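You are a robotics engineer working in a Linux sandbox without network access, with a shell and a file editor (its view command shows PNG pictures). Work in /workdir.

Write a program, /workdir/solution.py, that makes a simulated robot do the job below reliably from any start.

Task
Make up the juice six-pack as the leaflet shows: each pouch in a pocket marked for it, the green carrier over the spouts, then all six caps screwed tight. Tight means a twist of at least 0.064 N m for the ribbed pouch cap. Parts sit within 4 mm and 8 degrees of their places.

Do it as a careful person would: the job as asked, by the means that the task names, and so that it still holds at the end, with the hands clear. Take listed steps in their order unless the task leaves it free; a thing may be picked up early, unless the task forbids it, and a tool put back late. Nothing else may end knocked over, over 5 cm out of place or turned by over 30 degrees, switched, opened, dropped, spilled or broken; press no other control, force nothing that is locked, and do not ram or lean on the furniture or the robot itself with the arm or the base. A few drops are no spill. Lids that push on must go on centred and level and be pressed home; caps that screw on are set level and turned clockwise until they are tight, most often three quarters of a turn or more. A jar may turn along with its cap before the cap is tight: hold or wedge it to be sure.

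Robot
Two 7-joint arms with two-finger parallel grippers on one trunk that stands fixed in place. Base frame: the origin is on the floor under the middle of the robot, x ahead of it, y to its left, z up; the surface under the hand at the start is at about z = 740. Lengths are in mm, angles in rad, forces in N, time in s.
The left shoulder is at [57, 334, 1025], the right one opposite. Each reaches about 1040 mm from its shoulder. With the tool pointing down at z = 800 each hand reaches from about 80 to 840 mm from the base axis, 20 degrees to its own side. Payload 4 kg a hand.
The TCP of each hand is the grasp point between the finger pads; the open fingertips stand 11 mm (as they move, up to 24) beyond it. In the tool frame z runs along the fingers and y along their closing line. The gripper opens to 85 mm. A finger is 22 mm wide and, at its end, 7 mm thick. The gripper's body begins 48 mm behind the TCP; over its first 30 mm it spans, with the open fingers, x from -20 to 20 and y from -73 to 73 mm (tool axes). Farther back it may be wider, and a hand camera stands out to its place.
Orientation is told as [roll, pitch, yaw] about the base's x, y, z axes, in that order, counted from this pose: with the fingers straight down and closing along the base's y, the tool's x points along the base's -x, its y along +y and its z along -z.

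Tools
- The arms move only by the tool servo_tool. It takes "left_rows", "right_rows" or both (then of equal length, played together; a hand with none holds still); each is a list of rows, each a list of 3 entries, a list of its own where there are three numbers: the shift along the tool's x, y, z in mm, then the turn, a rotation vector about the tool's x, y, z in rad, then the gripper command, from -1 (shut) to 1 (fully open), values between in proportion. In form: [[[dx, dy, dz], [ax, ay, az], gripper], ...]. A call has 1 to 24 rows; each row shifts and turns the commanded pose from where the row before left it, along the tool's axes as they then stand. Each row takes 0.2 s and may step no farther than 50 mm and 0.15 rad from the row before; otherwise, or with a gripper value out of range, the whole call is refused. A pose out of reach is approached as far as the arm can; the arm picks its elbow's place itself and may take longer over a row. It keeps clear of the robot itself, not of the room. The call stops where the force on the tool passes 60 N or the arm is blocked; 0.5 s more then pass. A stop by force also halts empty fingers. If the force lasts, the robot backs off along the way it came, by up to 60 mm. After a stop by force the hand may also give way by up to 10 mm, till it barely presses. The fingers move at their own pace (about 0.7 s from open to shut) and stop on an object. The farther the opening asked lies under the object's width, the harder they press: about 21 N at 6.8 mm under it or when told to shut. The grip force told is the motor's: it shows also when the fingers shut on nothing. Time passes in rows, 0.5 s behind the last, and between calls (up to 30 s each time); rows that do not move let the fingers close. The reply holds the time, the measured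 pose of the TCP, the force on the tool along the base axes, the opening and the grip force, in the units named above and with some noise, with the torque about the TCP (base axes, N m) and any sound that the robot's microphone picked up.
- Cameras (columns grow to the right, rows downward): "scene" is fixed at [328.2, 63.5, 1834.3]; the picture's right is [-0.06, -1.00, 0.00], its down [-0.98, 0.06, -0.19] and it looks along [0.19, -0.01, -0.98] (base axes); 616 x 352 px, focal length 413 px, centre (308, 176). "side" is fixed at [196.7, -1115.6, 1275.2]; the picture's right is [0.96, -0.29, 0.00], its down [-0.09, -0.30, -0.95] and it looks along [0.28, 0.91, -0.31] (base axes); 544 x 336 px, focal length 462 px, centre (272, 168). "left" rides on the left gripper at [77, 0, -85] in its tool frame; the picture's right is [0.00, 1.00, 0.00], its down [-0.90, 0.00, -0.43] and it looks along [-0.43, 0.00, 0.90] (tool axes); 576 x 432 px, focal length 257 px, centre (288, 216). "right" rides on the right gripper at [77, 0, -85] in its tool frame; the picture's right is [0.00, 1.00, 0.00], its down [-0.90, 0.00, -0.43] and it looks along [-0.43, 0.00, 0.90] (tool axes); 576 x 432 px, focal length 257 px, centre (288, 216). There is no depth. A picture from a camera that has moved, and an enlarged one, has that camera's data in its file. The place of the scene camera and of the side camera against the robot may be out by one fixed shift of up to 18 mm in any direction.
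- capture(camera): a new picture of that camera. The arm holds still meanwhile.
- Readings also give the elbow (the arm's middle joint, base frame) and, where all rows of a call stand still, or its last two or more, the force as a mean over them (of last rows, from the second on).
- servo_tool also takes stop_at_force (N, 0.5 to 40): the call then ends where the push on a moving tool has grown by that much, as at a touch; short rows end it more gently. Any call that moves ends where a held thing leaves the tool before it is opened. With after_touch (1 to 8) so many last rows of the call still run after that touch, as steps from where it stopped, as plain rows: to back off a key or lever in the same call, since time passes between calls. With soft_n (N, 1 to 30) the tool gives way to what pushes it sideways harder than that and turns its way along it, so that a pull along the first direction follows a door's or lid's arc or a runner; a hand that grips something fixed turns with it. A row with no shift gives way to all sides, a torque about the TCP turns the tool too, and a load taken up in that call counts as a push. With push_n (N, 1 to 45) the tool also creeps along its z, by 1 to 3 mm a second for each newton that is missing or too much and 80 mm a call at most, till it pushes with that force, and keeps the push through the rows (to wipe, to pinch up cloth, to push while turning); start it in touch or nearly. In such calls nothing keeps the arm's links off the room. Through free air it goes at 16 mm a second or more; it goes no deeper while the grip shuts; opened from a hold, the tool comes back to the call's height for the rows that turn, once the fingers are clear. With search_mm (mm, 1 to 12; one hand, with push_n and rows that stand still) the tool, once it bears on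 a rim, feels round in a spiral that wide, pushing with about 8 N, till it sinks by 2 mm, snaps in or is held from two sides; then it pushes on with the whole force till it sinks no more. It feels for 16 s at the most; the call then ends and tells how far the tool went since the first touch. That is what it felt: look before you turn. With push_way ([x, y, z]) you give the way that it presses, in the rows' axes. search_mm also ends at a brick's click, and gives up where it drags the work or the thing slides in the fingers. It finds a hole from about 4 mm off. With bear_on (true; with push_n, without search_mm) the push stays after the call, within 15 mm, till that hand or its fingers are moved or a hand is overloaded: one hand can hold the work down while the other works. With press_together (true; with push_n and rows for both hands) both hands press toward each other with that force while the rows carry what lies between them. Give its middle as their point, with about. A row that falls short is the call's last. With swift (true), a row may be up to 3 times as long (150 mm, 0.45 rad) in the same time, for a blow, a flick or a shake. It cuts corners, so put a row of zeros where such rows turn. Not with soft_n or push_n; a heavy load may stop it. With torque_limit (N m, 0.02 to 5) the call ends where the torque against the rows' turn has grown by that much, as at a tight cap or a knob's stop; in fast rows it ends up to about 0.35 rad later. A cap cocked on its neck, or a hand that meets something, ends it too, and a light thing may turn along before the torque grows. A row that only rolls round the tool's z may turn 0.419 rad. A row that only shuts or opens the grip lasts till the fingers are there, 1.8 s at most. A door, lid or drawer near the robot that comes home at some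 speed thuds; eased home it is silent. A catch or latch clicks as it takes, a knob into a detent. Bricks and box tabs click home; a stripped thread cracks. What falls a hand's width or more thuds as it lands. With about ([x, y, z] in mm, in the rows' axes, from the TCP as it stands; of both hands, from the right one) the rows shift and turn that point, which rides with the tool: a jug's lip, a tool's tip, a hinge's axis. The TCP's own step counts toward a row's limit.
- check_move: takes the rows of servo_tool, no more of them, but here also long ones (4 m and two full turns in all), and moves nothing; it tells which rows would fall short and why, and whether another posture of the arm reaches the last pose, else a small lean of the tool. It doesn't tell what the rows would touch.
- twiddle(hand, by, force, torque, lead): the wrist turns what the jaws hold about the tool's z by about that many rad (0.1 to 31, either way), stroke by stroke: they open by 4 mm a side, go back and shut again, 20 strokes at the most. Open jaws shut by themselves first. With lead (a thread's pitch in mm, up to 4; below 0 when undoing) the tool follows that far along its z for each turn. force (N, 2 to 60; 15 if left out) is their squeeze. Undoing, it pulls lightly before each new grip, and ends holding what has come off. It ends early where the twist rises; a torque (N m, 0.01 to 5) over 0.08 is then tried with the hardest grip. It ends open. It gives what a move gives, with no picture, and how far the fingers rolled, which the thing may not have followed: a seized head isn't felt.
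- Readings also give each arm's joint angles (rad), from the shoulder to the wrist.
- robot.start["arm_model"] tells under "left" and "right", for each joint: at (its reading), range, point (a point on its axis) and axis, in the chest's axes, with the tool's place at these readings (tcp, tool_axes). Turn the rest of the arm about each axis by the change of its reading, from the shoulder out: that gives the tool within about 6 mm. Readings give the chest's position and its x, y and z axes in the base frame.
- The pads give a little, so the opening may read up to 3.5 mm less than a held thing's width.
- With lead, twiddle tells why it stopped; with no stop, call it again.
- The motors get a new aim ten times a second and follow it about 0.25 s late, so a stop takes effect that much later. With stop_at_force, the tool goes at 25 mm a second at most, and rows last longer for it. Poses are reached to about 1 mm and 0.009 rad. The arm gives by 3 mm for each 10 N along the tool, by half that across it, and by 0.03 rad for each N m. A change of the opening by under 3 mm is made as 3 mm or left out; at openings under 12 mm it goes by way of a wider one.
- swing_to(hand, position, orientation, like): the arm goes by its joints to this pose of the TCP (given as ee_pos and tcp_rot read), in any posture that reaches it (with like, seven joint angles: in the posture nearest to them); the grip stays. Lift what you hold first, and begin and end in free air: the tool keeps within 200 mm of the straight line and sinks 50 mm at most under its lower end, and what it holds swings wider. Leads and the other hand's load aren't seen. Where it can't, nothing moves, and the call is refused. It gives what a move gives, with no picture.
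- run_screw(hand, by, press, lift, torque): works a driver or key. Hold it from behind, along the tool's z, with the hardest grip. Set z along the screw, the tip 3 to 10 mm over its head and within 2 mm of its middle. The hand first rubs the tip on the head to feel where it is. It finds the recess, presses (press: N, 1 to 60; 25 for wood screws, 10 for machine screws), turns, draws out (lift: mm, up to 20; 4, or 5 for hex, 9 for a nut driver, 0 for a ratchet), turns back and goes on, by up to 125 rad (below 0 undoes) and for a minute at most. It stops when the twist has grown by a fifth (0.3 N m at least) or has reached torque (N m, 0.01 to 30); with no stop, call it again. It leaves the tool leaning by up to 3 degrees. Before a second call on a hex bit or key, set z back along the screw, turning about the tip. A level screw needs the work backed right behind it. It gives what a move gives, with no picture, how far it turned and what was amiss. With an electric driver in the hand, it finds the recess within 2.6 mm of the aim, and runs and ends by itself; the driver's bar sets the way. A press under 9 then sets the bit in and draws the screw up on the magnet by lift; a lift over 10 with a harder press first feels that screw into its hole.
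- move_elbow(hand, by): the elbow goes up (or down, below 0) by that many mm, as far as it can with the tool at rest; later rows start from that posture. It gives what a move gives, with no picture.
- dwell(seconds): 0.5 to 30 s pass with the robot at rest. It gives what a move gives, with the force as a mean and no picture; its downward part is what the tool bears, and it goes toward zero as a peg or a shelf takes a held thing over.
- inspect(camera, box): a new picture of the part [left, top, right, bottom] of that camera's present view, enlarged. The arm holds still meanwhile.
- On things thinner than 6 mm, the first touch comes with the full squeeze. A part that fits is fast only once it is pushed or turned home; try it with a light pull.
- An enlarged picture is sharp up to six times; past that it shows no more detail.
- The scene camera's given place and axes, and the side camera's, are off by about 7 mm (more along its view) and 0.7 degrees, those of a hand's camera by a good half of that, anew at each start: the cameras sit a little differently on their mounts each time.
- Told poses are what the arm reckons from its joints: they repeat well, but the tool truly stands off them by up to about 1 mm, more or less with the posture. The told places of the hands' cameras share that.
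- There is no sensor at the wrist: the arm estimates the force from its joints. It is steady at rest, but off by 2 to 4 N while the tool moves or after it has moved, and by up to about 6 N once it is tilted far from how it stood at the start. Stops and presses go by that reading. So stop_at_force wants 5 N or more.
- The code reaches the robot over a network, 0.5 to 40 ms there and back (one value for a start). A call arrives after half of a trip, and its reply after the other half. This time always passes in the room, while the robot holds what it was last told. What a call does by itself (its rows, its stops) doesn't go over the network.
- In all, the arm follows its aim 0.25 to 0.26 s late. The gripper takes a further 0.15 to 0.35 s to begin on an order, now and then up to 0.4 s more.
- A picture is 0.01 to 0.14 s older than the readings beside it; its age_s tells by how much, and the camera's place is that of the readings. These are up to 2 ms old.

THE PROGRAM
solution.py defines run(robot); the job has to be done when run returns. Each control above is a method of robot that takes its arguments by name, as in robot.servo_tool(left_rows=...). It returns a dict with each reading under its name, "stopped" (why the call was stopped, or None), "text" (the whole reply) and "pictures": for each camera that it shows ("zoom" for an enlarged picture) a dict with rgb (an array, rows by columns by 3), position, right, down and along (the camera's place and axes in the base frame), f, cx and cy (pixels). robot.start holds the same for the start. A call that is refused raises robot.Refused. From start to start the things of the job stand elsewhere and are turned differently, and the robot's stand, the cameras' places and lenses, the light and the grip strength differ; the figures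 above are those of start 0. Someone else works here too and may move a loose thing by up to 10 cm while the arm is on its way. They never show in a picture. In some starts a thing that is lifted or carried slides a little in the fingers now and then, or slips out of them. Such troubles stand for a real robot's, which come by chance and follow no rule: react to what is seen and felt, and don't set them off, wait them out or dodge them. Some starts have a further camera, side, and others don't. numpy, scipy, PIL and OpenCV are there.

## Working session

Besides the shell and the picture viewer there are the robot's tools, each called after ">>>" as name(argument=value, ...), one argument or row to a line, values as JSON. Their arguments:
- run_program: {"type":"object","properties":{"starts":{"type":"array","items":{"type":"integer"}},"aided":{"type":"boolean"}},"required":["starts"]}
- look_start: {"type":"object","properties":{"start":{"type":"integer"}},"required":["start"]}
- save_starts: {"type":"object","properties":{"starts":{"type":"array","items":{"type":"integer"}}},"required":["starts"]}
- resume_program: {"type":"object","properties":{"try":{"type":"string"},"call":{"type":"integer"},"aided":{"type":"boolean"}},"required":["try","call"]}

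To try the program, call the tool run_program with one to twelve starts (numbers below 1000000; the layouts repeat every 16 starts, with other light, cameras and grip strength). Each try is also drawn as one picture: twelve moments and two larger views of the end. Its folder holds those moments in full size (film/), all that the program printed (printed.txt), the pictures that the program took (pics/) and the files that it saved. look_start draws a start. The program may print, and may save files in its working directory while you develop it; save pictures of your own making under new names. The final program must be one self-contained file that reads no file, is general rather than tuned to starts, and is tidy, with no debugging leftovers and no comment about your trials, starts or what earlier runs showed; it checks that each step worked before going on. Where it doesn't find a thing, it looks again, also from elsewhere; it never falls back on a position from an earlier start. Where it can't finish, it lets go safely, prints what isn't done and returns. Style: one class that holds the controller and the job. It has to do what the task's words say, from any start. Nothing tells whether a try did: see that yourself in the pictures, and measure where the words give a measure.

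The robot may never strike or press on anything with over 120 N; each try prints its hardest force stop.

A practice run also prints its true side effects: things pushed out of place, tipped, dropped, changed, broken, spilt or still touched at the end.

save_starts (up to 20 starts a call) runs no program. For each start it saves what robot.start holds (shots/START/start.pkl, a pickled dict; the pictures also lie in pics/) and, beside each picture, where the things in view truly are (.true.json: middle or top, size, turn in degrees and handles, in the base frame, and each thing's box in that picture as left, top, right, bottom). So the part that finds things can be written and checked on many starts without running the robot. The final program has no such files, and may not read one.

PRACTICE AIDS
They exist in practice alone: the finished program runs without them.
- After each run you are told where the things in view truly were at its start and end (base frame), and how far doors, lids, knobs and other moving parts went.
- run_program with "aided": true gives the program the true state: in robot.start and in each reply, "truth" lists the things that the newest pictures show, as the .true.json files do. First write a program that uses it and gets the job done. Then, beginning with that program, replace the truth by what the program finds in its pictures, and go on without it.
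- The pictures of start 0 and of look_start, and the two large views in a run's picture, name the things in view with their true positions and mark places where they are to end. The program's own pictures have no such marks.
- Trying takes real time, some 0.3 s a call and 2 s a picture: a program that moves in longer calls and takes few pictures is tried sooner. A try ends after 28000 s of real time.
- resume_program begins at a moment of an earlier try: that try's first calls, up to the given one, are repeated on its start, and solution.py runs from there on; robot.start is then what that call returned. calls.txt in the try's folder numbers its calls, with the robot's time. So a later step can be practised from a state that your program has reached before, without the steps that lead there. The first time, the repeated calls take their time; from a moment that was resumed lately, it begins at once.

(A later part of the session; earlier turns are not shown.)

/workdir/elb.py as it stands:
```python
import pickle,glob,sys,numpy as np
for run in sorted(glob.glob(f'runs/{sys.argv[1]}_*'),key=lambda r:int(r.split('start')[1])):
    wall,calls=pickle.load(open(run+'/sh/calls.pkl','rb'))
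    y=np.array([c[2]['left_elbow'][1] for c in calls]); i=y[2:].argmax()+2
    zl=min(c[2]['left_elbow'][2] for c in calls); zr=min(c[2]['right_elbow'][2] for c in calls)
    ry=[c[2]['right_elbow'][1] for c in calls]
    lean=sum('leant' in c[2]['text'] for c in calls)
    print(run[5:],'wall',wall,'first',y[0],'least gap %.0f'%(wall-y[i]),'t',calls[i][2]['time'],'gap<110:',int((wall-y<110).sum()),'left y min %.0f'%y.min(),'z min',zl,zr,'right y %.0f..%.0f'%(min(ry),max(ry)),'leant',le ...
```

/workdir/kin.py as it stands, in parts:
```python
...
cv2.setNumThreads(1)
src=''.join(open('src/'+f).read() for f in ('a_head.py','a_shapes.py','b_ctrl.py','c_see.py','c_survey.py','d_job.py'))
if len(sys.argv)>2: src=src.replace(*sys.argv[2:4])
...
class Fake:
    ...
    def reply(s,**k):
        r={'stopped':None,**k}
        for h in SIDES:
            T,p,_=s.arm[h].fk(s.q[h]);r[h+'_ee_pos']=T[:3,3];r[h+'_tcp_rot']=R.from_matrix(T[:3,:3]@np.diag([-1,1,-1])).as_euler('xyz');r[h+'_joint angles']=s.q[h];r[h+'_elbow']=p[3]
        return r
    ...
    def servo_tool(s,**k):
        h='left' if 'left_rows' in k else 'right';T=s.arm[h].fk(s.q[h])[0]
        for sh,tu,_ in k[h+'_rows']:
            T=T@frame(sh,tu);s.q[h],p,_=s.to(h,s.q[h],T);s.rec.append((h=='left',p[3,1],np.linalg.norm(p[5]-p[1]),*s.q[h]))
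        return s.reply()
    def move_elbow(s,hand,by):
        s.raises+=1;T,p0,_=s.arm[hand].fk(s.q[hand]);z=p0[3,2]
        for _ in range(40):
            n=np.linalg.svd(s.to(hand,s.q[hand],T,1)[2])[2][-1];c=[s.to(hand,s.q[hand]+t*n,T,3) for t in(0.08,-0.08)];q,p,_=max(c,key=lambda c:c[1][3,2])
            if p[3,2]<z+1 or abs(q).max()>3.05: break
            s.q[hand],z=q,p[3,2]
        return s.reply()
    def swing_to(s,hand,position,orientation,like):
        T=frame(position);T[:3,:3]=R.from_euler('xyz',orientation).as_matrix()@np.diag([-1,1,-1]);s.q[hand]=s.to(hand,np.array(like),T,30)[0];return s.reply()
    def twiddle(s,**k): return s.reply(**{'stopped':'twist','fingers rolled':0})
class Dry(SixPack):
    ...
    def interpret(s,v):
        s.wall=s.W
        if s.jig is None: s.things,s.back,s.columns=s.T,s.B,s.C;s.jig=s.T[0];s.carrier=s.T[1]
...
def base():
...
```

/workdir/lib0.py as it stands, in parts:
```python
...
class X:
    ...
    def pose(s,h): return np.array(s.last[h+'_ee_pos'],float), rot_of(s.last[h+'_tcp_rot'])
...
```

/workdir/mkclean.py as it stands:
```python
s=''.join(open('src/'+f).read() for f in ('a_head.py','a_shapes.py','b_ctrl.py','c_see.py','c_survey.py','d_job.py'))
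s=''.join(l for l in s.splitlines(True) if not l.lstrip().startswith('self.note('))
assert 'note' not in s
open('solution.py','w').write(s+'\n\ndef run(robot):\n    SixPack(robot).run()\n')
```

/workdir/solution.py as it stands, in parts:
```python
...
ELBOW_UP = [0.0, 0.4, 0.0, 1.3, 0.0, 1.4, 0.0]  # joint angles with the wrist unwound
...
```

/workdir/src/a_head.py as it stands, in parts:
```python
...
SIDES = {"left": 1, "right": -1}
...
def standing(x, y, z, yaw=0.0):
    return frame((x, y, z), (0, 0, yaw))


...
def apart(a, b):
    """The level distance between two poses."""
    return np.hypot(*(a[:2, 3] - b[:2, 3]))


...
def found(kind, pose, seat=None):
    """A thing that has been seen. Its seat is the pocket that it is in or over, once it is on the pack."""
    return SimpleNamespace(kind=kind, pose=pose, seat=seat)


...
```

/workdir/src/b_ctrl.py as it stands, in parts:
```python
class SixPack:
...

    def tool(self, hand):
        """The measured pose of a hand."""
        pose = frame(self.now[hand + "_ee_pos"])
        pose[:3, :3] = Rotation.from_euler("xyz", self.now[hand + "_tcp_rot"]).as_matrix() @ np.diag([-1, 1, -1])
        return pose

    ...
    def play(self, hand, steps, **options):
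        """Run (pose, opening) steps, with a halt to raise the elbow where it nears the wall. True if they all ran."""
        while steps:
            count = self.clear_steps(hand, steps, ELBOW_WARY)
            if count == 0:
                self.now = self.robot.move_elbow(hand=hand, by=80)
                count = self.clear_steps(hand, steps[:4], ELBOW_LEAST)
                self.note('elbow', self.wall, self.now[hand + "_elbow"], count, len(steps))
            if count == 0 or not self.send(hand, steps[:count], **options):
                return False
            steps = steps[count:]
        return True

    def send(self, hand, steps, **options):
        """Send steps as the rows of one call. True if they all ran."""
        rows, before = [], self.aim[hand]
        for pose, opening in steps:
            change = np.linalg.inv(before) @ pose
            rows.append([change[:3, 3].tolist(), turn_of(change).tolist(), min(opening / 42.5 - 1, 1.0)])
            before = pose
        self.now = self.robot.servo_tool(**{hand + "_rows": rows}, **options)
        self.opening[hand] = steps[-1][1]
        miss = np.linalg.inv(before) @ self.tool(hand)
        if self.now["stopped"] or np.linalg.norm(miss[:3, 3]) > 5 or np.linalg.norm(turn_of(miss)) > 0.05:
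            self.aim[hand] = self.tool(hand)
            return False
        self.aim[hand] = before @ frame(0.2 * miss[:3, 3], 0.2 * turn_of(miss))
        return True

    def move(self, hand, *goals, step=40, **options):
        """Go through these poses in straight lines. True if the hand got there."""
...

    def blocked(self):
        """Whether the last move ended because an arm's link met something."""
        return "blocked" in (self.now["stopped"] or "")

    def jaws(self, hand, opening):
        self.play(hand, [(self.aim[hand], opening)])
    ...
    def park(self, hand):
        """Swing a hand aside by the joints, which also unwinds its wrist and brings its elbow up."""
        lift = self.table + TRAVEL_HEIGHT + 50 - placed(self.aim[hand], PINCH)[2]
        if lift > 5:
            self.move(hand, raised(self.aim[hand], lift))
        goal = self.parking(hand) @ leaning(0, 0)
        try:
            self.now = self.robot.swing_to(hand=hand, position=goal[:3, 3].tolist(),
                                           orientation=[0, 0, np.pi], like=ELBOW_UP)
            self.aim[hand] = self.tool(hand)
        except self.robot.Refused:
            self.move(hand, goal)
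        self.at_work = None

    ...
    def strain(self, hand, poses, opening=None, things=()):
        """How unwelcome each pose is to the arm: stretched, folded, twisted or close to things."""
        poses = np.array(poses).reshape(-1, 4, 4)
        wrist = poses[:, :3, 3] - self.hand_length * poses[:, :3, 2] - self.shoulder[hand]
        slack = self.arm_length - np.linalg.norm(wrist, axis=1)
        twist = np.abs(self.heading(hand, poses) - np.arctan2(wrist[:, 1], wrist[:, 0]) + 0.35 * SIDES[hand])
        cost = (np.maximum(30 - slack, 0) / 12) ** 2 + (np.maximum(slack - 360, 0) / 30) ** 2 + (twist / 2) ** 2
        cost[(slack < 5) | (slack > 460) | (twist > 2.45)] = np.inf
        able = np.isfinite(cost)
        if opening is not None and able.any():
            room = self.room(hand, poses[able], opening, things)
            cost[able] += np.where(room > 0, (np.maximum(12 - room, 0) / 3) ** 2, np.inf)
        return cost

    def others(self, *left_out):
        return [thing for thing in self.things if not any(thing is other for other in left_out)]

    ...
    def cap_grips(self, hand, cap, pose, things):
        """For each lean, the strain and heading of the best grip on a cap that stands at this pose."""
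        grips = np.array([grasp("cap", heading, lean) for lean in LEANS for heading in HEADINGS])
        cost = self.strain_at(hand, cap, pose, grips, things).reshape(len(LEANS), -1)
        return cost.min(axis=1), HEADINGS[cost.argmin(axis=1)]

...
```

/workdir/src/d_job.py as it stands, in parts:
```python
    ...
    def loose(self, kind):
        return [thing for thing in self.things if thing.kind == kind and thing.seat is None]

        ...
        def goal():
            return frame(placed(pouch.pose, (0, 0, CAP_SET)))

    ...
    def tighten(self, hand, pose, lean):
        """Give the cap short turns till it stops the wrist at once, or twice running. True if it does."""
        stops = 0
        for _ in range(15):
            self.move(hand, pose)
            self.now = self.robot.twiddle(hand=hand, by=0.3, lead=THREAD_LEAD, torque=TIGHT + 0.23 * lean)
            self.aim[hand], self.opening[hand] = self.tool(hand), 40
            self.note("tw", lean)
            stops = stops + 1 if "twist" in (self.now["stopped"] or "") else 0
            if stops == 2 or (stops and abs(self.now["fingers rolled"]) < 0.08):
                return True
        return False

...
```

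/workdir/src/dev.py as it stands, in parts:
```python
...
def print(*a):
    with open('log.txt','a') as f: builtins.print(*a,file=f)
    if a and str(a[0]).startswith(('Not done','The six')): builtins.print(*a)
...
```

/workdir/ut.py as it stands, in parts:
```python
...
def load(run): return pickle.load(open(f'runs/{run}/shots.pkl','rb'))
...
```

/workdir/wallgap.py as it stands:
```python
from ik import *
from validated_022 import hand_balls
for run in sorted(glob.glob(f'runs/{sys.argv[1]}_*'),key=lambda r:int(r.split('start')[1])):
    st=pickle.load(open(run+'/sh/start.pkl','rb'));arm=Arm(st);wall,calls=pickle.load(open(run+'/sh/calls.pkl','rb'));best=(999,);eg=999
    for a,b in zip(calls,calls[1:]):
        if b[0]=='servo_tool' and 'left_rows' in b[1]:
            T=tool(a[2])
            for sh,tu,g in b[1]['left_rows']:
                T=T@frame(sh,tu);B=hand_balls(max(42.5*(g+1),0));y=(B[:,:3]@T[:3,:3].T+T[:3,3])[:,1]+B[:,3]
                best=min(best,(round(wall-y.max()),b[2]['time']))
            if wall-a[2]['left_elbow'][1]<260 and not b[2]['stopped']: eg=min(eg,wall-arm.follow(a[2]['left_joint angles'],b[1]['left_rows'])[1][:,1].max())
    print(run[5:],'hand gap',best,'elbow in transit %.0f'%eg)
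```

```bash
cd /workdir && python3 - <<'EOF'
def sub(f,a,b,n=1):
    s=open('src/'+f).read(); assert s.count(a)==n,(f,a,s.count(a)); open('src/'+f,'w').write(s.replace(a,b))
sub('b_ctrl.py','''        cost = (np.maximum(30 - slack, 0) / 12) ** 2 + (np.maximum(slack - 360, 0) / 30) ** 2 + (twist / 2) ** 2
''','''        to_wall = self.wall - self.shoulder[hand][1] - wrist[:, 1]
        cost = (np.maximum([(30 - slack) / 12, (slack - 360) / 30, (200 - to_wall) / 50, twist / 2], 0) ** 2).sum(axis=0)
''')
EOF
awk 'length > 120 {print FILENAME":"FNR": "length}' src/b_ctrl.py
sed -i 's|        cost = (np.maximum(\[(30 - slack) / 12, (slack - 360) / 30, (200 - to_wall) / 50, twist / 2\], 0) \*\* 2).sum(axis=0)|        excess = np.maximum([(30 - slack) / 12, (slack - 360) / 30, (200 - to_wall) / 50, twist / 2], 0)\n        cost = (excess ** 2).sum(axis=0)|' src/b_ctrl.py; grep -n "def strain(" -A18 src/b_ctrl.py
OMP_NUM_THREADS=1 python3 - <<'EOF'
import sys; sys.argv=['x']
import kin, numpy as np
from kin import *
kin.BASE=base(); st,W,T,B,C=kin.BASE[1]; L,seed=1,1
S=Dry(Fake(st)); S.W,S.B,S.C,S.T=W,B,C,[found(k,p.copy()) for k,p in T]; rng=np.random.default_rng(seed*16+L)
for t in S.T:
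    for _ in range(30 if t.kind=='cap' else 0):
        d=100*np.sqrt(rng.random())*np.exp(6.283j*rng.random());p=standing(d.real,d.imag,0)@t.pose
        if 340<p[0,3]<np.interp(p[1,3],*B)-50 and p[1,3]<W-70 and all(apart(p,o.pose)>{'jig':150,'carrier':125,'cap':55}.get(o.kind,90) for o in S.T if o is not t): t.pose=p;break
S.interpret(None)
for c in S.loose('cap'): print(c.pose[:2,3].round(), [np.round(S.cap_grips(h,c,c.pose,S.others(c))[0].min(),1) for h in SIDES], np.interp(c.pose[1,3],*B))
EOF
```

```text
src/b_ctrl.py:217: 121
210:    def strain(self, hand, poses, opening=None, things=()):
211-        """How unwelcome each pose is to the arm: stretched, folded, twisted or close to things."""
212-        poses = np.array(poses).reshape(-1, 4, 4)
213-        wrist = poses[:, :3, 3] - self.hand_length * poses[:, :3, 2] - self.shoulder[hand]
214-        slack = self.arm_length - np.linalg.norm(wrist, axis=1)
215-        twist = np.abs(self.heading(hand, poses) - np.arctan2(wrist[:, 1], wrist[:, 0]) + 0.35 * SIDES[hand])
216-        to_wall = self.wall - self.shoulder[hand][1] - wrist[:, 1]
217-        excess = np.maximum([(30 - slack) / 12, (slack - 360) / 30, (200 - to_wall) / 50, twist / 2], 0)
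218-        cost = (excess ** 2).sum(axis=0)
219-        cost[(slack < 5) | (slack > 460) | (twist > 2.45)] = np.inf
220-        able = np.isfinite(cost)
221-        if opening is not None and able.any():
222-            room = self.room(hand, poses[able], opening, things)
223-            cost[able] += np.where(room > 0, (np.maximum(12 - room, 0) / 3) ** 2, np.inf)
224-        return cost
225-
226-    def others(self, *left_out):
227-        return [thing for thing in self.things if not any(thing is other for other in left_out)]
228-
[469. 103.] [np.float64(0.0), np.float64(0.0)] 1040.0
[504. 147.] [np.float64(0.0), np.float64(0.0)] 1040.0
[405. 262.] [np.float64(0.5), np.float64(0.0)] 1040.0
[966.  23.] [np.float64(inf), np.float64(inf)] 1056.0
[561. 449.] [np.float64(0.2), np.float64(inf)] 972.0
[556. 270.] [np.float64(0.0), np.float64(0.0)] 1040.0
```

```bash
cd /workdir && python3 - <<'EOF'
def sub(f,a,b,n=1):
    s=open('src/'+f).read(); assert s.count(a)==n,(f,a,s.count(a)); open('src/'+f,'w').write(s.replace(a,b))
sub('b_ctrl.py','''    def blocked(self):
        """Whether the last move ended because an arm's link met something."""
        return "blocked" in (self.now["stopped"] or "")

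''','')
sub('b_ctrl.py','''    def tool(self, hand):
''','''    def order(self, control, **arguments):
        """Use one of the robot's controls and keep its readings. A touch with an arm's link is reported."""
        self.now = control(**arguments)
        if self.blocked():
            print(f"An arm touched something at {self.now['time']} s.")

    def blocked(self):
        """Whether an arm's link met something in the last move."""
        return "leant on" in self.now["text"] or "blocked" in (self.now["stopped"] or "")

    def tool(self, hand):
''')
sub('b_ctrl.py','self.now = self.robot.move_elbow(hand','self.order(self.robot.move_elbow, hand')
sub('b_ctrl.py','self.now = self.robot.servo_tool(**','self.order(self.robot.servo_tool, **')
sub('b_ctrl.py','''self.now = self.robot.swing_to(hand=hand, position=goal[:3, 3].tolist(),
                                           orientation=[0, 0, np.pi], like=ELBOW_UP)''','''self.order(self.robot.swing_to, hand=hand, position=goal[:3, 3].tolist(),
                       orientation=[0, 0, np.pi], like=ELBOW_UP)''')
sub('d_job.py','self.now = self.robot.twiddle(hand','self.order(self.robot.twiddle, hand')
s=open('kin.py').read().replace("r={'stopped':None,**k}","r={'stopped':None,'text':'',**k}"); open('kin.py','w').write(s)
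EOF
grep -n "self.now = " src/[a-d]_*.py; python3 mkclean.py && awk 'length > 120' solution.py; python3 -c "import solution"; sh mkdev.sh
```

```text
src/b_ctrl.py:8:        self.now = robot.start
src/b_ctrl.py:37:        self.now = control(**arguments)
```

>>> run_program(
  starts=[49,55,58,63,61,54,56,66],
)

```text
start 49: the program ran to its end; ended at 844 s after 412 calls; force stops 0; side effects: none; picture: runs/026_start49/film.png
truly, at the start (base frame, mm): pouch jig middle [705.0, 91.0, 762.0], turned -88.0 degrees; uncapped kale pouch middle [580.0, -258.0, 806.0], turned -86.0 degrees; uncapped kale pouch middle [650.0, -258.0, 806.0], turned -91.0 degrees; uncapped kale pouch middle [720.0, -257.0, 806.0], turned -88.0 degrees; uncapped carrot pouch middle [579.0, -138.0, 806.0], turned -92.0 degrees; uncapped carrot pouch middle [649.0, -138.0, 806.0], turned -87.0 degrees; uncapped carrot pouch middle [719.0, -137.0, 806.0], turned -89.0 degrees; pouch carrier middle [718.0, 343.0, 761.0], turned -68.0 degrees; ribbed pouch cap middle [519.0, 48.0, 749.0], turned -34.0 degrees; ribbed pouch cap middle [528.0, 269.0, 749.0], turned 160.0 degrees; ribbed pouch cap middle [455.0, 304.0, 749.0], turned -175.0 degrees; ribbed pouch cap middle [601.0, 480.0, 749.0], turned 129.0 degrees; ribbed pouch cap middle [539.0, 117.0, 749.0], turned 147.0 degrees; ribbed pouch cap middle [880.0, 14.0, 749.0], turned -174.0 degrees; pouch tray middle [649.0, -198.0, 748.0], turned -89.0 degrees; cheese potato middle [623.0, -426.0, 764.0], turned 1.0 degrees
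truly, at the end (base frame, mm): pouch jig middle [705.0, 91.0, 762.0], turned -88.0 degrees; uncapped kale pouch middle [656.0, 143.0, 816.0], turned -92.0 degrees; uncapped kale pouch middle [714.0, 145.0, 816.0], turned -93.0 degrees; uncapped kale pouch middle [772.0, 146.0, 816.0], turned -92.0 degrees; uncapped carrot pouch middle [659.0, 39.0, 816.0], turned -92.0 degrees; uncapped carrot pouch middle [716.0, 40.0, 816.0], turned -91.0 degrees; uncapped carrot pouch middle [774.0, 41.0, 816.0], turned -91.0 degrees; pouch carrier middle [715.0, 92.0, 881.0], turned -89.0 degrees; ribbed pouch cap middle [772.0, 146.0, 873.0], turned 162.0 degrees; ribbed pouch cap middle [716.0, 40.0, 873.0], turned -32.0 degrees; ribbed pouch cap middle [714.0, 145.0, 873.0], turned -19.0 degrees; ribbed pouch cap middle [656.0, 143.0, 873.0], turned -126.0 degrees; ribbed pouch cap middle [774.0, 41.0, 873.0], turned -37.0 degrees; ribbed pouch cap middle [659.0, 39.0, 873.0], turned 43.0 degrees; cheese potato middle [625.0, -594.0, 764.0], turned -177.0 degrees; cheese potato middle [625.0, -508.0, 764.0], turned 176.0 degrees
The six-pack is made up.

start 55: the program ran to its end; ended at 820 s after 395 calls; force stops 0; side effects: none; picture: runs/026_start55/film.png
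truly, at the start (base frame, mm): pouch jig middle [609.0, 31.0, 762.0], turned 85.0 degrees; uncapped kale pouch middle [505.0, -321.0, 806.0], turned -87.0 degrees; uncapped kale pouch middle [575.0, -321.0, 806.0], turned -92.0 degrees; uncapped kale pouch middle [645.0, -322.0, 806.0], turned -89.0 degrees; uncapped carrot pouch middle [505.0, -201.0, 806.0], turned -93.0 degrees; uncapped carrot pouch middle [575.0, -201.0, 806.0], turned -88.0 degrees; uncapped carrot pouch middle [645.0, -202.0, 806.0], turned -90.0 degrees; pouch carrier middle [687.0, 244.0, 761.0], turned -91.0 degrees; ribbed pouch cap middle [526.0, 424.0, 749.0], turned 111.0 degrees; ribbed pouch cap middle [546.0, 368.0, 749.0], turned 60.0 degrees; ribbed pouch cap middle [380.0, -6.0, 749.0], turned 170.0 degrees; ribbed pouch cap middle [356.0, 314.0, 749.0], turned -79.0 degrees; ribbed pouch cap middle [747.0, 64.0, 749.0], turned -174.0 degrees; ribbed pouch cap middle [391.0, 148.0, 749.0], turned 52.0 degrees; pouch tray middle [575.0, -261.0, 748.0], turned -90.0 degrees; leaflet middle [890.0, 224.0, 873.0], turned -90.0 degrees
truly, at the end (base frame, mm): pouch jig middle [609.0, 31.0, 762.0], turned 85.0 degrees; uncapped kale pouch middle [537.0, -15.0, 816.0], turned -98.0 degrees; uncapped kale pouch middle [594.0, -18.0, 816.0], turned -98.0 degrees; uncapped kale pouch middle [652.0, -25.0, 816.0], turned -98.0 degrees; uncapped carrot pouch middle [547.0, 92.0, 816.0], turned -98.0 degrees; uncapped carrot pouch middle [604.0, 85.0, 816.0], turned -98.0 degrees; uncapped carrot pouch middle [662.0, 80.0, 816.0], turned -98.0 degrees; pouch carrier middle [600.0, 33.0, 881.0], turned -95.0 degrees; ribbed pouch cap middle [547.0, 92.0, 873.0], turned -161.0 degrees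; ribbed pouch cap middle [594.0, -18.0, 873.0], turned -154.0 degrees; ribbed pouch cap middle [604.0, 85.0, 873.0], turned 17.0 degrees; ribbed pouch cap middle [537.0, -15.0, 873.0], turned -171.0 degrees; ribbed pouch cap middle [652.0, -25.0, 873.0], turned -38.0 degrees; ribbed pouch cap middle [662.0, 80.0, 873.0], turned -121.0 degrees; cheese potato middle [525.0, -558.0, 764.0], turned 176.0 degrees; cheese potato middle [523.0, -475.0, 764.0], turned 1.0 degrees
The six-pack is made up.

start 58: the program ran to its end; ended at 817 s after 388 calls; force stops 0; side effects: none; picture: runs/026_start58/film.png
truly, at the start (base frame, mm): pouch jig middle [636.0, 19.0, 762.0], turned -94.0 degrees; uncapped kale pouch middle [641.0, -306.0, 806.0], turned -85.0 degrees; uncapped kale pouch middle [711.0, -304.0, 806.0], turned -90.0 degrees; uncapped kale pouch middle [781.0, -303.0, 806.0], turned -87.0 degrees; uncapped carrot pouch middle [638.0, -186.0, 806.0], turned -91.0 degrees; uncapped carrot pouch middle [708.0, -184.0, 806.0], turned -86.0 degrees; uncapped carrot pouch middle [778.0, -183.0, 806.0], turned -88.0 degrees; pouch carrier middle [671.0, 308.0, 761.0], turned -104.0 degrees; ribbed pouch cap middle [488.0, 72.0, 749.0], turned 107.0 degrees; ribbed pouch cap middle [434.0, 160.0, 749.0], turned 100.0 degrees; ribbed pouch cap middle [544.0, 319.0, 749.0], turned -95.0 degrees; ribbed pouch cap middle [433.0, -1.0, 749.0], turned -119.0 degrees; ribbed pouch cap middle [373.0, 339.0, 749.0], turned -44.0 degrees; ribbed pouch cap middle [512.0, 200.0, 749.0], turned -164.0 degrees; cheese potato middle [525.0, -558.0, 764.0], turned 176.0 degrees; cheese potato middle [525.0, -644.0, 764.0], turned -177.0 degrees
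truly, at the end (base frame, mm): pouch jig middle [636.0, 19.0, 762.0], turned -94.0 degrees; uncapped kale pouch middle [591.0, 76.0, 816.0], turned -96.0 degrees; uncapped kale pouch middle [649.0, 71.0, 816.0], turned -96.0 degrees; uncapped kale pouch middle [708.0, 67.0, 816.0], turned -95.0 degrees; uncapped carrot pouch middle [585.0, -30.0, 816.0], turned -96.0 degrees; uncapped carrot pouch middle [642.0, -33.0, 816.0], turned -96.0 degrees; uncapped carrot pouch middle [700.0, -38.0, 816.0], turned -98.0 degrees; pouch carrier middle [646.0, 18.0, 881.0], turned -93.0 degrees; ribbed pouch cap middle [591.0, 76.0, 873.0], turned -64.0 degrees; ribbed pouch cap middle [649.0, 71.0, 873.0], turned -72.0 degrees; ribbed pouch cap middle [708.0, 67.0, 873.0], turned 73.0 degrees; ribbed pouch cap middle [700.0, -38.0, 873.0], turned 67.0 degrees; ribbed pouch cap middle [585.0, -30.0, 873.0], turned -127.0 degrees; ribbed pouch cap middle [642.0, -33.0, 873.0], turned 3.0 degrees; cheese potato middle [525.0, -558.0, 764.0], turned 176.0 degrees; cheese potato middle [523.0, -475.0, 764.0], turned 1.0 degrees
The six-pack is made up.

start 63: the program ran to its end; ended at 824 s after 394 calls; force stops 0; side effects: none; picture: runs/026_start63/film.png
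truly, at the start (base frame, mm): pouch jig middle [616.0, 98.0, 762.0], turned -90.0 degrees; uncapped kale pouch middle [605.0, -265.0, 806.0], turned -85.0 degrees; uncapped kale pouch middle [675.0, -262.0, 806.0], turned -90.0 degrees; uncapped kale pouch middle [745.0, -259.0, 806.0], turned -87.0 degrees; uncapped carrot pouch middle [600.0, -145.0, 806.0], turned -91.0 degrees; uncapped carrot pouch middle [670.0, -142.0, 806.0], turned -86.0 degrees; uncapped carrot pouch middle [740.0, -140.0, 806.0], turned -88.0 degrees; pouch carrier middle [643.0, 331.0, 761.0], turned -91.0 degrees; ribbed pouch cap middle [499.0, 361.0, 749.0], turned 62.0 degrees; ribbed pouch cap middle [428.0, 249.0, 749.0], turned 14.0 degrees; ribbed pouch cap middle [459.0, 67.0, 749.0], turned -93.0 degrees; ribbed pouch cap middle [385.0, 430.0, 749.0], turned 49.0 degrees; ribbed pouch cap middle [766.0, 24.0, 749.0], turned -50.0 degrees; ribbed pouch cap middle [366.0, 348.0, 749.0], turned -145.0 degrees; cheese potato middle [523.0, -425.0, 764.0], turned 1.0 degrees; pouch tray middle [672.0, -202.0, 748.0], turned -88.0 degrees
truly, at the end (base frame, mm): pouch jig middle [616.0, 98.0, 762.0], turned -90.0 degrees; uncapped kale pouch middle [568.0, 151.0, 816.0], turned -93.0 degrees; uncapped kale pouch middle [626.0, 152.0, 816.0], turned -94.0 degrees; uncapped kale pouch middle [684.0, 151.0, 816.0], turned -94.0 degrees; uncapped carrot pouch middle [567.0, 45.0, 816.0], turned -94.0 degrees; uncapped carrot pouch middle [625.0, 44.0, 816.0], turned -94.0 degrees; uncapped carrot pouch middle [684.0, 44.0, 816.0], turned -94.0 degrees; pouch carrier middle [624.0, 97.0, 881.0], turned -90.0 degrees; ribbed pouch cap middle [626.0, 152.0, 873.0], turned -142.0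 degrees; ribbed pouch cap middle [684.0, 151.0, 873.0], turned -178.0 degrees; ribbed pouch cap middle [684.0, 44.0, 873.0], turned 95.0 degrees; ribbed pouch cap middle [625.0, 44.0, 873.0], turned 175.0 degrees; ribbed pouch cap middle [568.0, 151.0, 873.0], turned 127.0 degrees; ribbed pouch cap middle [567.0, 45.0, 873.0], turned 111.0 degrees; cheese potato middle [525.0, -594.0, 764.0], turned -177.0 degrees; cheese potato middle [525.0, -508.0, 764.0], turned 176.0 degrees
The six-pack is made up.

start 61: the program ran to its end; ended at 816 s after 383 calls; force stops 0; side effects: none; picture: runs/026_start61/film.png
truly, at the start (base frame, mm): pouch jig middle [678.0, -14.0, 762.0], turned -23.0 degrees; uncapped kale pouch middle [625.0, -379.0, 806.0], turned -80.0 degrees; uncapped kale pouch middle [694.0, -370.0, 806.0], turned -85.0 degrees; uncapped kale pouch middle [764.0, -361.0, 806.0], turned -82.0 degrees; uncapped carrot pouch middle [609.0, -260.0, 806.0], turned -86.0 degrees; uncapped carrot pouch middle [679.0, -251.0, 806.0], turned -81.0 degrees; uncapped carrot pouch middle [748.0, -242.0, 806.0], turned -83.0 degrees; pouch carrier middle [737.0, 215.0, 761.0], turned -90.0 degrees; ribbed pouch cap middle [579.0, 352.0, 749.0], turned -127.0 degrees; ribbed pouch cap middle [428.0, 274.0, 749.0], turned 0.0 degrees; ribbed pouch cap middle [494.0, 50.0, 749.0], turned 19.0 degrees; ribbed pouch cap middle [461.0, 209.0, 749.0], turned -3.0 degrees; ribbed pouch cap middle [445.0, 348.0, 749.0], turned -14.0 degrees; ribbed pouch cap middle [470.0, 117.0, 749.0], turned 34.0 degrees; cheese potato middle [575.0, -694.0, 764.0], turned -177.0 degrees; cheese potato middle [575.0, -608.0, 764.0], turned 176.0 degrees
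truly, at the end (base frame, mm): pouch jig middle [678.0, -14.0, 762.0], turned -23.0 degrees; uncapped kale pouch middle [611.0, -37.0, 816.0], turned -28.0 degrees; uncapped kale pouch middle [633.0, 16.0, 816.0], turned -26.0 degrees; uncapped kale pouch middle [657.0, 70.0, 816.0], turned -27.0 degrees; uncapped carrot pouch middle [706.0, -79.0, 816.0], turned -27.0 degrees; uncapped carrot pouch middle [731.0, -26.0, 816.0], turned -26.0 degrees; uncapped carrot pouch middle [753.0, 28.0, 816.0], turned -26.0 degrees; pouch carrier middle [682.0, -5.0, 881.0], turned 155.0 degrees; ribbed pouch cap middle [706.0, -79.0, 873.0], turned -20.0 degrees; ribbed pouch cap middle [657.0, 70.0, 873.0], turned 166.0 degrees; ribbed pouch cap middle [753.0, 28.0, 873.0], turned -147.0 degrees; ribbed pouch cap middle [633.0, 16.0, 873.0], turned 165.0 degrees; ribbed pouch cap middle [611.0, -37.0, 873.0], turned 67.0 degrees; ribbed pouch cap middle [731.0, -26.0, 873.0], turned -140.0 degrees; cheese potato middle [573.0, -525.0, 764.0], turned 1.0 degrees; cheese potato middle [575.0, -608.0, 764.0], turned 176.0 degrees
The six-pack is made up.

start 54: the program ran to its end; ended at 798 s after 379 calls; force stops 0; side effects: none; picture: runs/026_start54/film.png
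truly, at the start (base frame, mm): pouch jig middle [651.0, -8.0, 762.0], turned -92.0 degrees; uncapped kale pouch middle [465.0, -354.0, 806.0], turned -83.0 degrees; uncapped kale pouch middle [534.0, -349.0, 806.0], turned -88.0 degrees; uncapped kale pouch middle [604.0, -344.0, 806.0], turned -85.0 degrees; uncapped carrot pouch middle [456.0, -234.0, 806.0], turned -89.0 degrees; uncapped carrot pouch middle [526.0, -229.0, 806.0], turned -84.0 degrees; uncapped carrot pouch middle [596.0, -224.0, 806.0], turned -86.0 degrees; pouch carrier middle [599.0, 253.0, 761.0], turned -85.0 degrees; ribbed pouch cap middle [407.0, -66.0, 749.0], turned -159.0 degrees; ribbed pouch cap middle [478.0, -49.0, 749.0], turned 4.0 degrees; ribbed pouch cap middle [431.0, 375.0, 749.0], turned -38.0 degrees; ribbed pouch cap middle [512.0, 117.0, 749.0], turned -13.0 degrees; ribbed pouch cap middle [463.0, 112.0, 749.0], turned 163.0 degrees; ribbed pouch cap middle [350.0, 99.0, 749.0], turned -2.0 degrees; pouch tray middle [530.0, -289.0, 748.0], turned -86.0 degrees; cheese potato middle [523.0, -525.0, 764.0], turned 1.0 degrees
truly, at the end (base frame, mm): pouch jig middle [651.0, -8.0, 762.0], turned -92.0 degrees; uncapped kale pouch middle [605.0, 46.0, 816.0], turned -96.0 degrees; uncapped kale pouch middle [663.0, 44.0, 816.0], turned -95.0 degrees; uncapped kale pouch middle [720.0, 43.0, 816.0], turned -95.0 degrees; uncapped carrot pouch middle [602.0, -60.0, 816.0], turned -95.0 degrees; uncapped carrot pouch middle [660.0, -61.0, 816.0], turned -96.0 degrees; uncapped carrot pouch middle [717.0, -63.0, 816.0], turned -96.0 degrees; pouch carrier middle [660.0, -8.0, 881.0], turned -92.0 degrees; ribbed pouch cap middle [717.0, -63.0, 873.0], turned 39.0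 degrees; ribbed pouch cap middle [720.0, 43.0, 873.0], turned -159.0 degrees; ribbed pouch cap middle [602.0, -60.0, 873.0], turned 9.0 degrees; ribbed pouch cap middle [605.0, 46.0, 873.0], turned -177.0 degrees; ribbed pouch cap middle [660.0, -61.0, 873.0], turned -41.0 degrees; ribbed pouch cap middle [663.0, 44.0, 873.0], turned -175.0 degrees; cheese potato middle [523.0, -525.0, 764.0], turned 1.0 degrees; cheese potato middle [525.0, -608.0, 764.0], turned 176.0 degrees
The six-pack is made up.

start 56: the program ran to its end; ended at 813 s after 387 calls; force stops 0; side effects: none; picture: runs/026_start56/film.png
truly, at the start (base frame, mm): pouch jig middle [562.0, 159.0, 762.0], turned 177.0 degrees; uncapped kale pouch middle [644.0, -206.0, 806.0], turned -71.0 degrees; uncapped kale pouch middle [711.0, -187.0, 806.0], turned -76.0 degrees; uncapped kale pouch middle [779.0, -168.0, 806.0], turned -73.0 degrees; uncapped carrot pouch middle [611.0, -90.0, 806.0], turned -77.0 degrees; uncapped carrot pouch middle [679.0, -71.0, 806.0], turned -72.0 degrees; uncapped carrot pouch middle [746.0, -52.0, 806.0], turned -74.0 degrees; pouch carrier middle [665.0, 375.0, 761.0], turned 85.0 degrees; ribbed pouch cap middle [501.0, 442.0, 749.0], turned -97.0 degrees; ribbed pouch cap middle [406.0, 104.0, 749.0], turned -120.0 degrees; ribbed pouch cap middle [515.0, 494.0, 749.0], turned -104.0 degrees; ribbed pouch cap middle [363.0, 410.0, 749.0], turned 146.0 degrees; ribbed pouch cap middle [611.0, 545.0, 749.0], turned -5.0 degrees; ribbed pouch cap middle [706.0, 144.0, 749.0], turned -78.0 degrees; cheese potato middle [525.0, -544.0, 764.0], turned -177.0 degrees; cheese potato middle [525.0, -458.0, 764.0], turned 176.0 degrees
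truly, at the end (base frame, mm): pouch jig middle [562.0, 159.0, 762.0], turned 177.0 degrees; uncapped kale pouch middle [611.0, 89.0, 816.0], turned -7.0 degrees; uncapped kale pouch middle [614.0, 146.0, 816.0], turned -7.0 degrees; uncapped kale pouch middle [617.0, 204.0, 816.0], turned -7.0 degrees; uncapped carrot pouch middle [506.0, 95.0, 816.0], turned -7.0 degrees; uncapped carrot pouch middle [509.0, 153.0, 816.0], turned -5.0 degrees; uncapped carrot pouch middle [512.0, 211.0, 816.0], turned -7.0 degrees; pouch carrier middle [562.0, 151.0, 881.0], turned -3.0 degrees; ribbed pouch cap middle [617.0, 204.0, 873.0], turned 27.0 degrees; ribbed pouch cap middle [614.0, 146.0, 873.0], turned 66.0 degrees; ribbed pouch cap middle [611.0, 89.0, 873.0], turned 2.0 degrees; ribbed pouch cap middle [506.0, 95.0, 873.0], turned 33.0 degrees; ribbed pouch cap middle [512.0, 211.0, 873.0], turned 91.0 degrees; ribbed pouch cap middle [509.0, 153.0, 873.0], turned 61.0 degrees; cheese potato middle [525.0, -544.0, 764.0], turned -177.0 degrees; cheese potato middle [525.0, -458.0, 764.0], turned 176.0 degrees
The six-pack is made up.

start 66: the program ran to its end; ended at 867 s after 421 calls; force stops 0; side effects: none; picture: runs/026_start66/film.png
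truly, at the start (base frame, mm): pouch jig middle [621.0, 2.0, 762.0], turned -91.0 degrees; uncapped kale pouch middle [494.0, -363.0, 806.0], turned -85.0 degrees; uncapped kale pouch middle [564.0, -360.0, 806.0], turned -90.0 degrees; uncapped kale pouch middle [634.0, -358.0, 806.0], turned -87.0 degrees; uncapped carrot pouch middle [489.0, -243.0, 806.0], turned -91.0 degrees; uncapped carrot pouch middle [559.0, -240.0, 806.0], turned -86.0 degrees; uncapped carrot pouch middle [629.0, -238.0, 806.0], turned -88.0 degrees; pouch carrier middle [696.0, 228.0, 761.0], turned -88.0 degrees; ribbed pouch cap middle [456.0, -103.0, 749.0], turned -158.0 degrees; ribbed pouch cap middle [762.0, 66.0, 749.0], turned -52.0 degrees; ribbed pouch cap middle [401.0, 6.0, 749.0], turned 176.0 degrees; ribbed pouch cap middle [472.0, 182.0, 749.0], turned 23.0 degrees; ribbed pouch cap middle [479.0, 26.0, 749.0], turned 94.0 degrees; ribbed pouch cap middle [529.0, 181.0, 749.0], turned -168.0 degrees; pouch tray middle [561.0, -300.0, 748.0], turned -88.0 degrees; cheese potato middle [523.0, -525.0, 764.0], turned 1.0 degrees
truly, at the end (base frame, mm): pouch jig middle [621.0, 2.0, 762.0], turned -91.0 degrees; uncapped kale pouch middle [573.0, 56.0, 816.0], turned -94.0 degrees; uncapped kale pouch middle [631.0, 54.0, 816.0], turned -94.0 degrees; uncapped kale pouch middle [690.0, 54.0, 816.0], turned -94.0 degrees; uncapped carrot pouch middle [572.0, -51.0, 816.0], turned -94.0 degrees; uncapped carrot pouch middle [630.0, -51.0, 816.0], turned -94.0 degrees; uncapped carrot pouch middle [688.0, -52.0, 816.0], turned -94.0 degrees; pouch carrier middle [630.0, 0.0, 881.0], turned -91.0 degrees; ribbed pouch cap middle [631.0, 54.0, 873.0], turned 39.0 degrees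; ribbed pouch cap middle [573.0, 56.0, 873.0], turned 35.0 degrees; ribbed pouch cap middle [688.0, -52.0, 873.0], turned 4.0 degrees; ribbed pouch cap middle [690.0, 54.0, 873.0], turned -155.0 degrees; ribbed pouch cap middle [572.0, -51.0, 873.0], turned -98.0 degrees; ribbed pouch cap middle [630.0, -51.0, 873.0], turned 1.0 degrees; cheese potato middle [523.0, -525.0, 764.0], turned 1.0 degrees; cheese potato middle [525.0, -608.0, 764.0], turned 176.0 degrees
The six-pack is made up.
```

```bash
cd /workdir && cp validated_022.py solution.py; grep -H -E "LEANT|!|elbow|SOUND|Trace|touched|Not done" runs/026*/log.txt | cut -c1-190; python3 elb.py 026; python3 wallgap.py 026
```

```text
runs/026_start55/log.txt:  elbow 550 [174.8, 416.0, 1419.9] 4 5
runs/026_start55/log.txt:  elbow 550 [184.9, 410.9, 1417.9] 4 4
runs/026_start58/log.txt:  elbow 480.0 [214.0, 327.0, 1417.0] 4 4
runs/026_start58/log.txt:  elbow 550 [183.9, 418.0, 1417.0] 4 4
runs/026_start58/log.txt:  elbow 550 [180.9, 403.9, 1421.1] 4 4
runs/026_start63/log.txt:  !TAKE cap left [769.2, 0.7] cost 0.4 lean 20 46.4 0.0
runs/026_start63/log.txt:  elbow 602 [251.8, 431.9, 1385.0] 1 1
runs/026_start66/log.txt:  elbow 480.0 [213.0, 364.0, 1415.1] 4 5
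runs/026_start66/log.txt:  elbow 502 [233.0, 323.1, 1408.9] 4 6
runs/026_start66/log.txt:  !LOC 37 carrier [0.2, 0.23] [0.0, 0.0] 
runs/026_start66/log.txt:  !TAKE carrier left [696.8, 228.2] cost 0.7 lean 0 32.4 0.1
026_start49 wall 602 first 343.0 least gap 226 t 183.8 gap<110: 0 left y min 138 z min 1228.7 1144.1 right y -482..-125 leant 0 elbow moves 0
026_start54 wall 498 first 344.0 least gap 136 t 34.4 gap<110: 0 left y min 106 z min 1221.9 1276.1 right y -461..-184 leant 0 elbow moves 0
026_start55 wall 550 first 342.9 least gap 110 t 731.3 gap<110: 0 left y min 114 z min 1213.0 1282.0 right y -398..-161 leant 0 elbow moves 2
026_start56 wall 654 first 348.0 least gap 175 t 722.5 gap<110: 0 left y min 181 z min 1198.0 1246.0 right y -400..-128 leant 0 elbow moves 0
026_start58 wall 550 first 350.0 least gap 116 t 703.2 gap<110: 0 left y min 118 z min 1228.1 1273.0 right y -403..-163 leant 0 elbow moves 3
026_start61 wall 502 first 343.9 least gap 139 t 38.2 gap<110: 0 left y min 116 z min 1217.1 1221.2 right y -424..-203 leant 0 elbow moves 0
026_start63 wall 602 first 342.0 least gap 115 t 726.6 gap<110: 0 left y min 162 z min 1162.8 1278.0 right y -428..-132 leant 0 elbow moves 1
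026_start66 wall 502 first 348.0 least gap 120 t 63.0 gap<110: 0 left y min 125 z min 1199.0 1278.1 right y -479..-163 leant 0 elbow moves 2
026_start49 hand gap (72, 751.9) elbow in transit 231
026_start54 hand gap (38, 701.7) elbow in transit 139
026_start55 hand gap (62, 622.3) elbow in transit 111
026_start56 hand gap (53, 530.6) elbow in transit 175
026_start58 hand gap (60, 192.2) elbow in transit 116
026_start61 hand gap (59, 196.9) elbow in transit 139
026_start63 hand gap (104, 536.9) elbow in transit 116
026_start66 hand gap (60, 266.2) elbow in transit 131
```

```bash
cd /workdir && grep -B3 -A3 '!TAKE' runs/026_start63/log.txt | cut -c1-130; grep -A4 '!TAKE' runs/026_start66/log.txt | grep -o "carrier \[[^]]*\]"; python3 mkclean.py && python3 -c "import solution" && wc -l solution.py && diff validated_022.py solution.py | grep '^>' | cut -c3- | sed -n 1,105p; grep -n -i -E "note|debug|trial|start [0-9]|open\(" solution.py
```

```text
STEP a cap is out of reach 35.7
  loc 7 cap [0.97, 1.0] [14.9, -6.1] 
  loc 8 cap [0.25, 0.53] [-11.2, -17.2] 
  !TAKE cap left [769.2, 0.7] cost 0.4 lean 20 46.4 0.0
  pack 14 inf jig [0.98, 1.0] [0.0, -0.0] 0.0 
  pouches [2.31, 2.3, 2.23, 2.13, 2.06, 1.88, 1.25, 1.14, 1.1]
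survey 14 78.4 14 602 740.0 
carrier [701.3, 313.7]
1179 solution.py
ELBOW_WARY, ELBOW_LEAST = 115, 85  # from the wall to the middle of the elbow, which is about 70 thick each way
POCKETS = [np.multiply(POCKET, side) + pocket + (0, GRID_IN_JIG[1], JIG_HEIGHT) for pocket in GRID for side in (1, -1)]
EMPTY_JIG_SHAPE = np.vstack([JIG_SHAPE] + [path(rim) for rim in POCKETS])
CAP_SHAPE = circle((0, 0, CAP_HEIGHT), CAP_RADIUS - 0.1)
CAP_ON_GREEN_SHAPE = circle((0, 0, CAP_HEIGHT), CAP_RADIUS - 0.1, BRIGHT)
SEAMS = [[(14 * side, 0, SEAM_HEIGHT), (43 * side, 0, SEAM_HEIGHT)] for side in (1, -1)]
POUCH_SHAPE = np.vstack([FLANGE_SHAPE, BORE_SHAPE] + [path(seam, spacing=4) for seam in SEAMS])
FINGERS_SHAPE = np.vstack([path(np.multiply(line, (1, side, 1))[::side], DARK, spacing=1.5)
                           for line in FINGER for side in (1, -1)])
LABELS = np.array([[(middle + x, -86 + y, JIG_HEIGHT) for x in range(-40, 41, 4) for y in (-5, 0, 5)]
                   for middle in (-53, 53)], float)
POUCH_HULL = np.array([(half * x, side * (1 + bulge * (1 - x * x)), z)
                       for z, half, bulge in ((3, 40, 14), (50, 42, 15), (97, 43, 0))
    pad = [(x, y, z) for x in (-11, 11)
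           for y, z in ((half, tip), (half + 7, tip), (half, tip - 38), (half + 16, tip - 38))]
    links = [(x, y, z) for x in (-17, 17)
             for y, z in ((half + 2, tip - 38), (half + 26, tip - 44), (7, -72), (70, -72))]
        self.chest = frame(robot.start["chest position"])
        self.chest[:3, :3] = np.transpose(robot.start["chest axes"])
            self.shoulder[hand] = placed(self.chest, shoulder)
    def order(self, control, **arguments):
        """Use one of the robot's controls and keep its readings. A touch with an arm's link is reported."""
        self.now = control(**arguments)
        if self.blocked():
            print(f"An arm touched something at {self.now['time']} s.")

    def blocked(self):
        """Whether an arm's link met something in the last move."""
        return "leant on" in self.now["text"] or "blocked" in (self.now["stopped"] or "")

    def links(self, hand, joints):
        """The place and the axis of each joint of an arm at these joint angles."""
        model = self.robot.start["arm_model"][hand]
        pose, places, axes = self.chest, [], []
        for point, axis, angle in zip(np.array(model["point"]), np.array(model["axis"]), joints - model["at"]):
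            places.append(placed(pose, point))
            axes.append(pose[:3, :3] @ axis)
            pose = pose @ frame(point, angle * axis) @ frame(-point)
        return np.array(places), np.array(axes)

    def clear_steps(self, hand, steps, gap):
        """How many of these steps keep the elbow this far from the wall, which is on the left.

        The arm follows with the least motion of its joints until one is at its end; then its elbow swings out.
        """
        if hand == "right":
            return len(steps)
        joints, before = np.array(self.now[hand + "_joint angles"]), self.aim[hand]
        places, axes = self.links(hand, joints)
        limit = max(self.wall - gap, places[3, 1] + 2)
        ends = np.maximum(np.array(self.robot.start["arm_model"][hand]["range"])[:, 1] - 0.08, np.abs(joints) + 0.02)
        for count, (pose, _) in enumerate(steps):
            slopes = np.hstack([np.cross(axes, before[:3, 3] - places) / 1000, axes])
            change = np.r_[(pose - before)[:3, 3] / 1000, turn_of(pose @ np.linalg.inv(before))]
            joints, before = joints + slopes @ np.linalg.solve(slopes.T @ slopes + 1e-4 * np.eye(6), change), pose
            places, axes = self.links(hand, joints)
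            if places[3, 1] > limit or (np.abs(joints) > ends).any():
                return count
        return len(steps)

        """Run (pose, opening) steps, with a halt to raise the elbow where it nears the wall. True if they all ran."""
        while steps:
            count = self.clear_steps(hand, steps, ELBOW_WARY)
            if count == 0:
                self.order(self.robot.move_elbow, hand=hand, by=80)
                count = self.clear_steps(hand, steps[:4], ELBOW_LEAST)
            if count == 0 or not self.send(hand, steps[:count], **options):
                return False
            steps = steps[count:]
        return True

    def send(self, hand, steps, **options):
        """Send steps as the rows of one call. True if they all ran."""
        self.order(self.robot.servo_tool, **{hand + "_rows": rows}, **options)
        return self.move(hand, *[raised(pose, lift) for pose, lift in ends if lift > 1], goal)
            if short > before - 1 or short < 0.5 or self.blocked() or (self.held[hand] and not self.holding(hand)):
            self.order(self.robot.swing_to, hand=hand, position=goal[:3, 3].tolist(),
                       orientation=[0, 0, np.pi], like=ELBOW_UP)
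        ys = points[..., 1]
        gap = left - ys if hand == "right" else np.minimum(self.wall - ys, ys - right)
                foot = np.interp(ys + aside * balls[:, 3], *self.back)
        """How unwelcome each pose is to the arm: stretched, folded, twisted or close to things."""
        to_wall = self.wall - self.shoulder[hand][1] - wrist[:, 1]
        excess = np.maximum([(30 - slack) / 12, (slack - 360) / 30, (200 - to_wall) / 50, twist / 2], 0)
        cost = (excess ** 2).sum(axis=0)
            grip = grasp("cap", headings[best], LEANS[best])
            plans.append(SimpleNamespace(cost=cost, hand=hand, grip=grip, turn=turn))
        axes = np.transpose([picture["right"], picture["down"], picture["along"]])
        told[:3, :3] = Rotation.from_matrix(axes).as_matrix()
            nearest = [self.nearest_edges(*term, reach) for term in terms(values)]
            pixels, normal, way, shows = map(np.concatenate, zip(*nearest))
                                for view, shape, pose, camera in terms(values + nudge)])
                     for nudge in np.diag(spread) / 100]
                shift, share = self.fit(
                    lambda shift: [(view, FINGERS_SHAPE, view.tool, view.told @ frame(start + shift)) for view in own],
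                    (4, 4, 4), (16, 8, 4, 2))
            mounts = {hand: self.mount[hand] @ frame(part[:3], part[3:])
                      for hand, part in zip(SIDES, values[:12].reshape(2, 6))}
            lacking = len(self.loose(flavour) + self.seated(flavour)) < len(GRID) // 2
            if merit > 1.35 and lacking and self.in_the_open(pose):
        rings = np.vstack([circle((0, 0, 0), radius)[:, :3] for radius in (10, 35)])

            colours = self.colours(self.overview, placed(spot, rings))
            gaps = [apart(spot, thing.pose) - (140 if thing.kind in ("jig", "carrier") else 20)
                    for thing in self.things]
786:    def in_the_open(self, pose):
819:            if merit > 1.35 and lacking and self.in_the_open(pose):
828:            if score > 0.7 and self.in_the_open(pose) and len(self.loose("cap") + self.seated("cap")) < len(GRID):
```

```bash
cd /workdir && python3 - <<'EOF'
import pickle,cv2,numpy as np
ims=[cv2.resize(cv2.imdecode(pickle.load(open(f'/workdir/runs/026_start63/sh/{n:03d}.pkl','rb'))['pic']['png'],1)[...,::-1],(432,324)) for n in (7,8)]
cv2.imwrite('/tmp/loc.png',np.hstack(ims))
EOF
grep -A1 "^survey 14" runs/026_start63/log.txt | grep -o "cap \[[^]]*\]" | tr '\n' ' '; echo; grep -h -E "^  loc [0-9]+ cap" runs/02[56]*/log.txt | grep -o "cap \[[^]]*\]" | tr -d '[],' | sort -k2 -n | head -5 | tr '\n' ';'; echo; grep -h -E "^  loc [0-9]+ carrier" runs/0{19,20,24,25,26}*/log.txt | grep -o "carrier \[[^]]*\]" | tr -d '[],' | sort -k2 -n | head -3 | tr '\n' ';'; echo; grep -h -E "^  pack " runs/0{19,20,24,25,26}*/log.txt | sed -E 's/^  pack [0-9]+ ([^ ]+) ([a-z]+) \[([0-9.]+),.*/\3 \1 \2/' | sort -n | awk '{a[NR]=$0} END{print NR; for(i=1;i<=NR*0.04;i+=4) printf "%s; ", a[i]}'
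```

```text
cap [458.0, 66.0] cap [384.5, 430.5] cap [498.5, 361.5] cap [365.0, 348.0] cap [849.5, -9.0] cap [426.5, 249.0] 
cap 0.25 0.53;cap 0.51 0.75;cap 0.55 0.75;cap 0.56 0.88;cap 0.58 0.94;
carrier 0.57 0.8;carrier 0.57 0.98;carrier 0.57 0.99;
881
0.24 3 carrier; 0.26 3 carrier; 0.3 3 carrier; 0.31 3 carrier; 0.31 3 carrier; 0.31 3 carrier; 0.32 3 carrier; 0.32 3 carrier; 0.33 3 carrier; 
```

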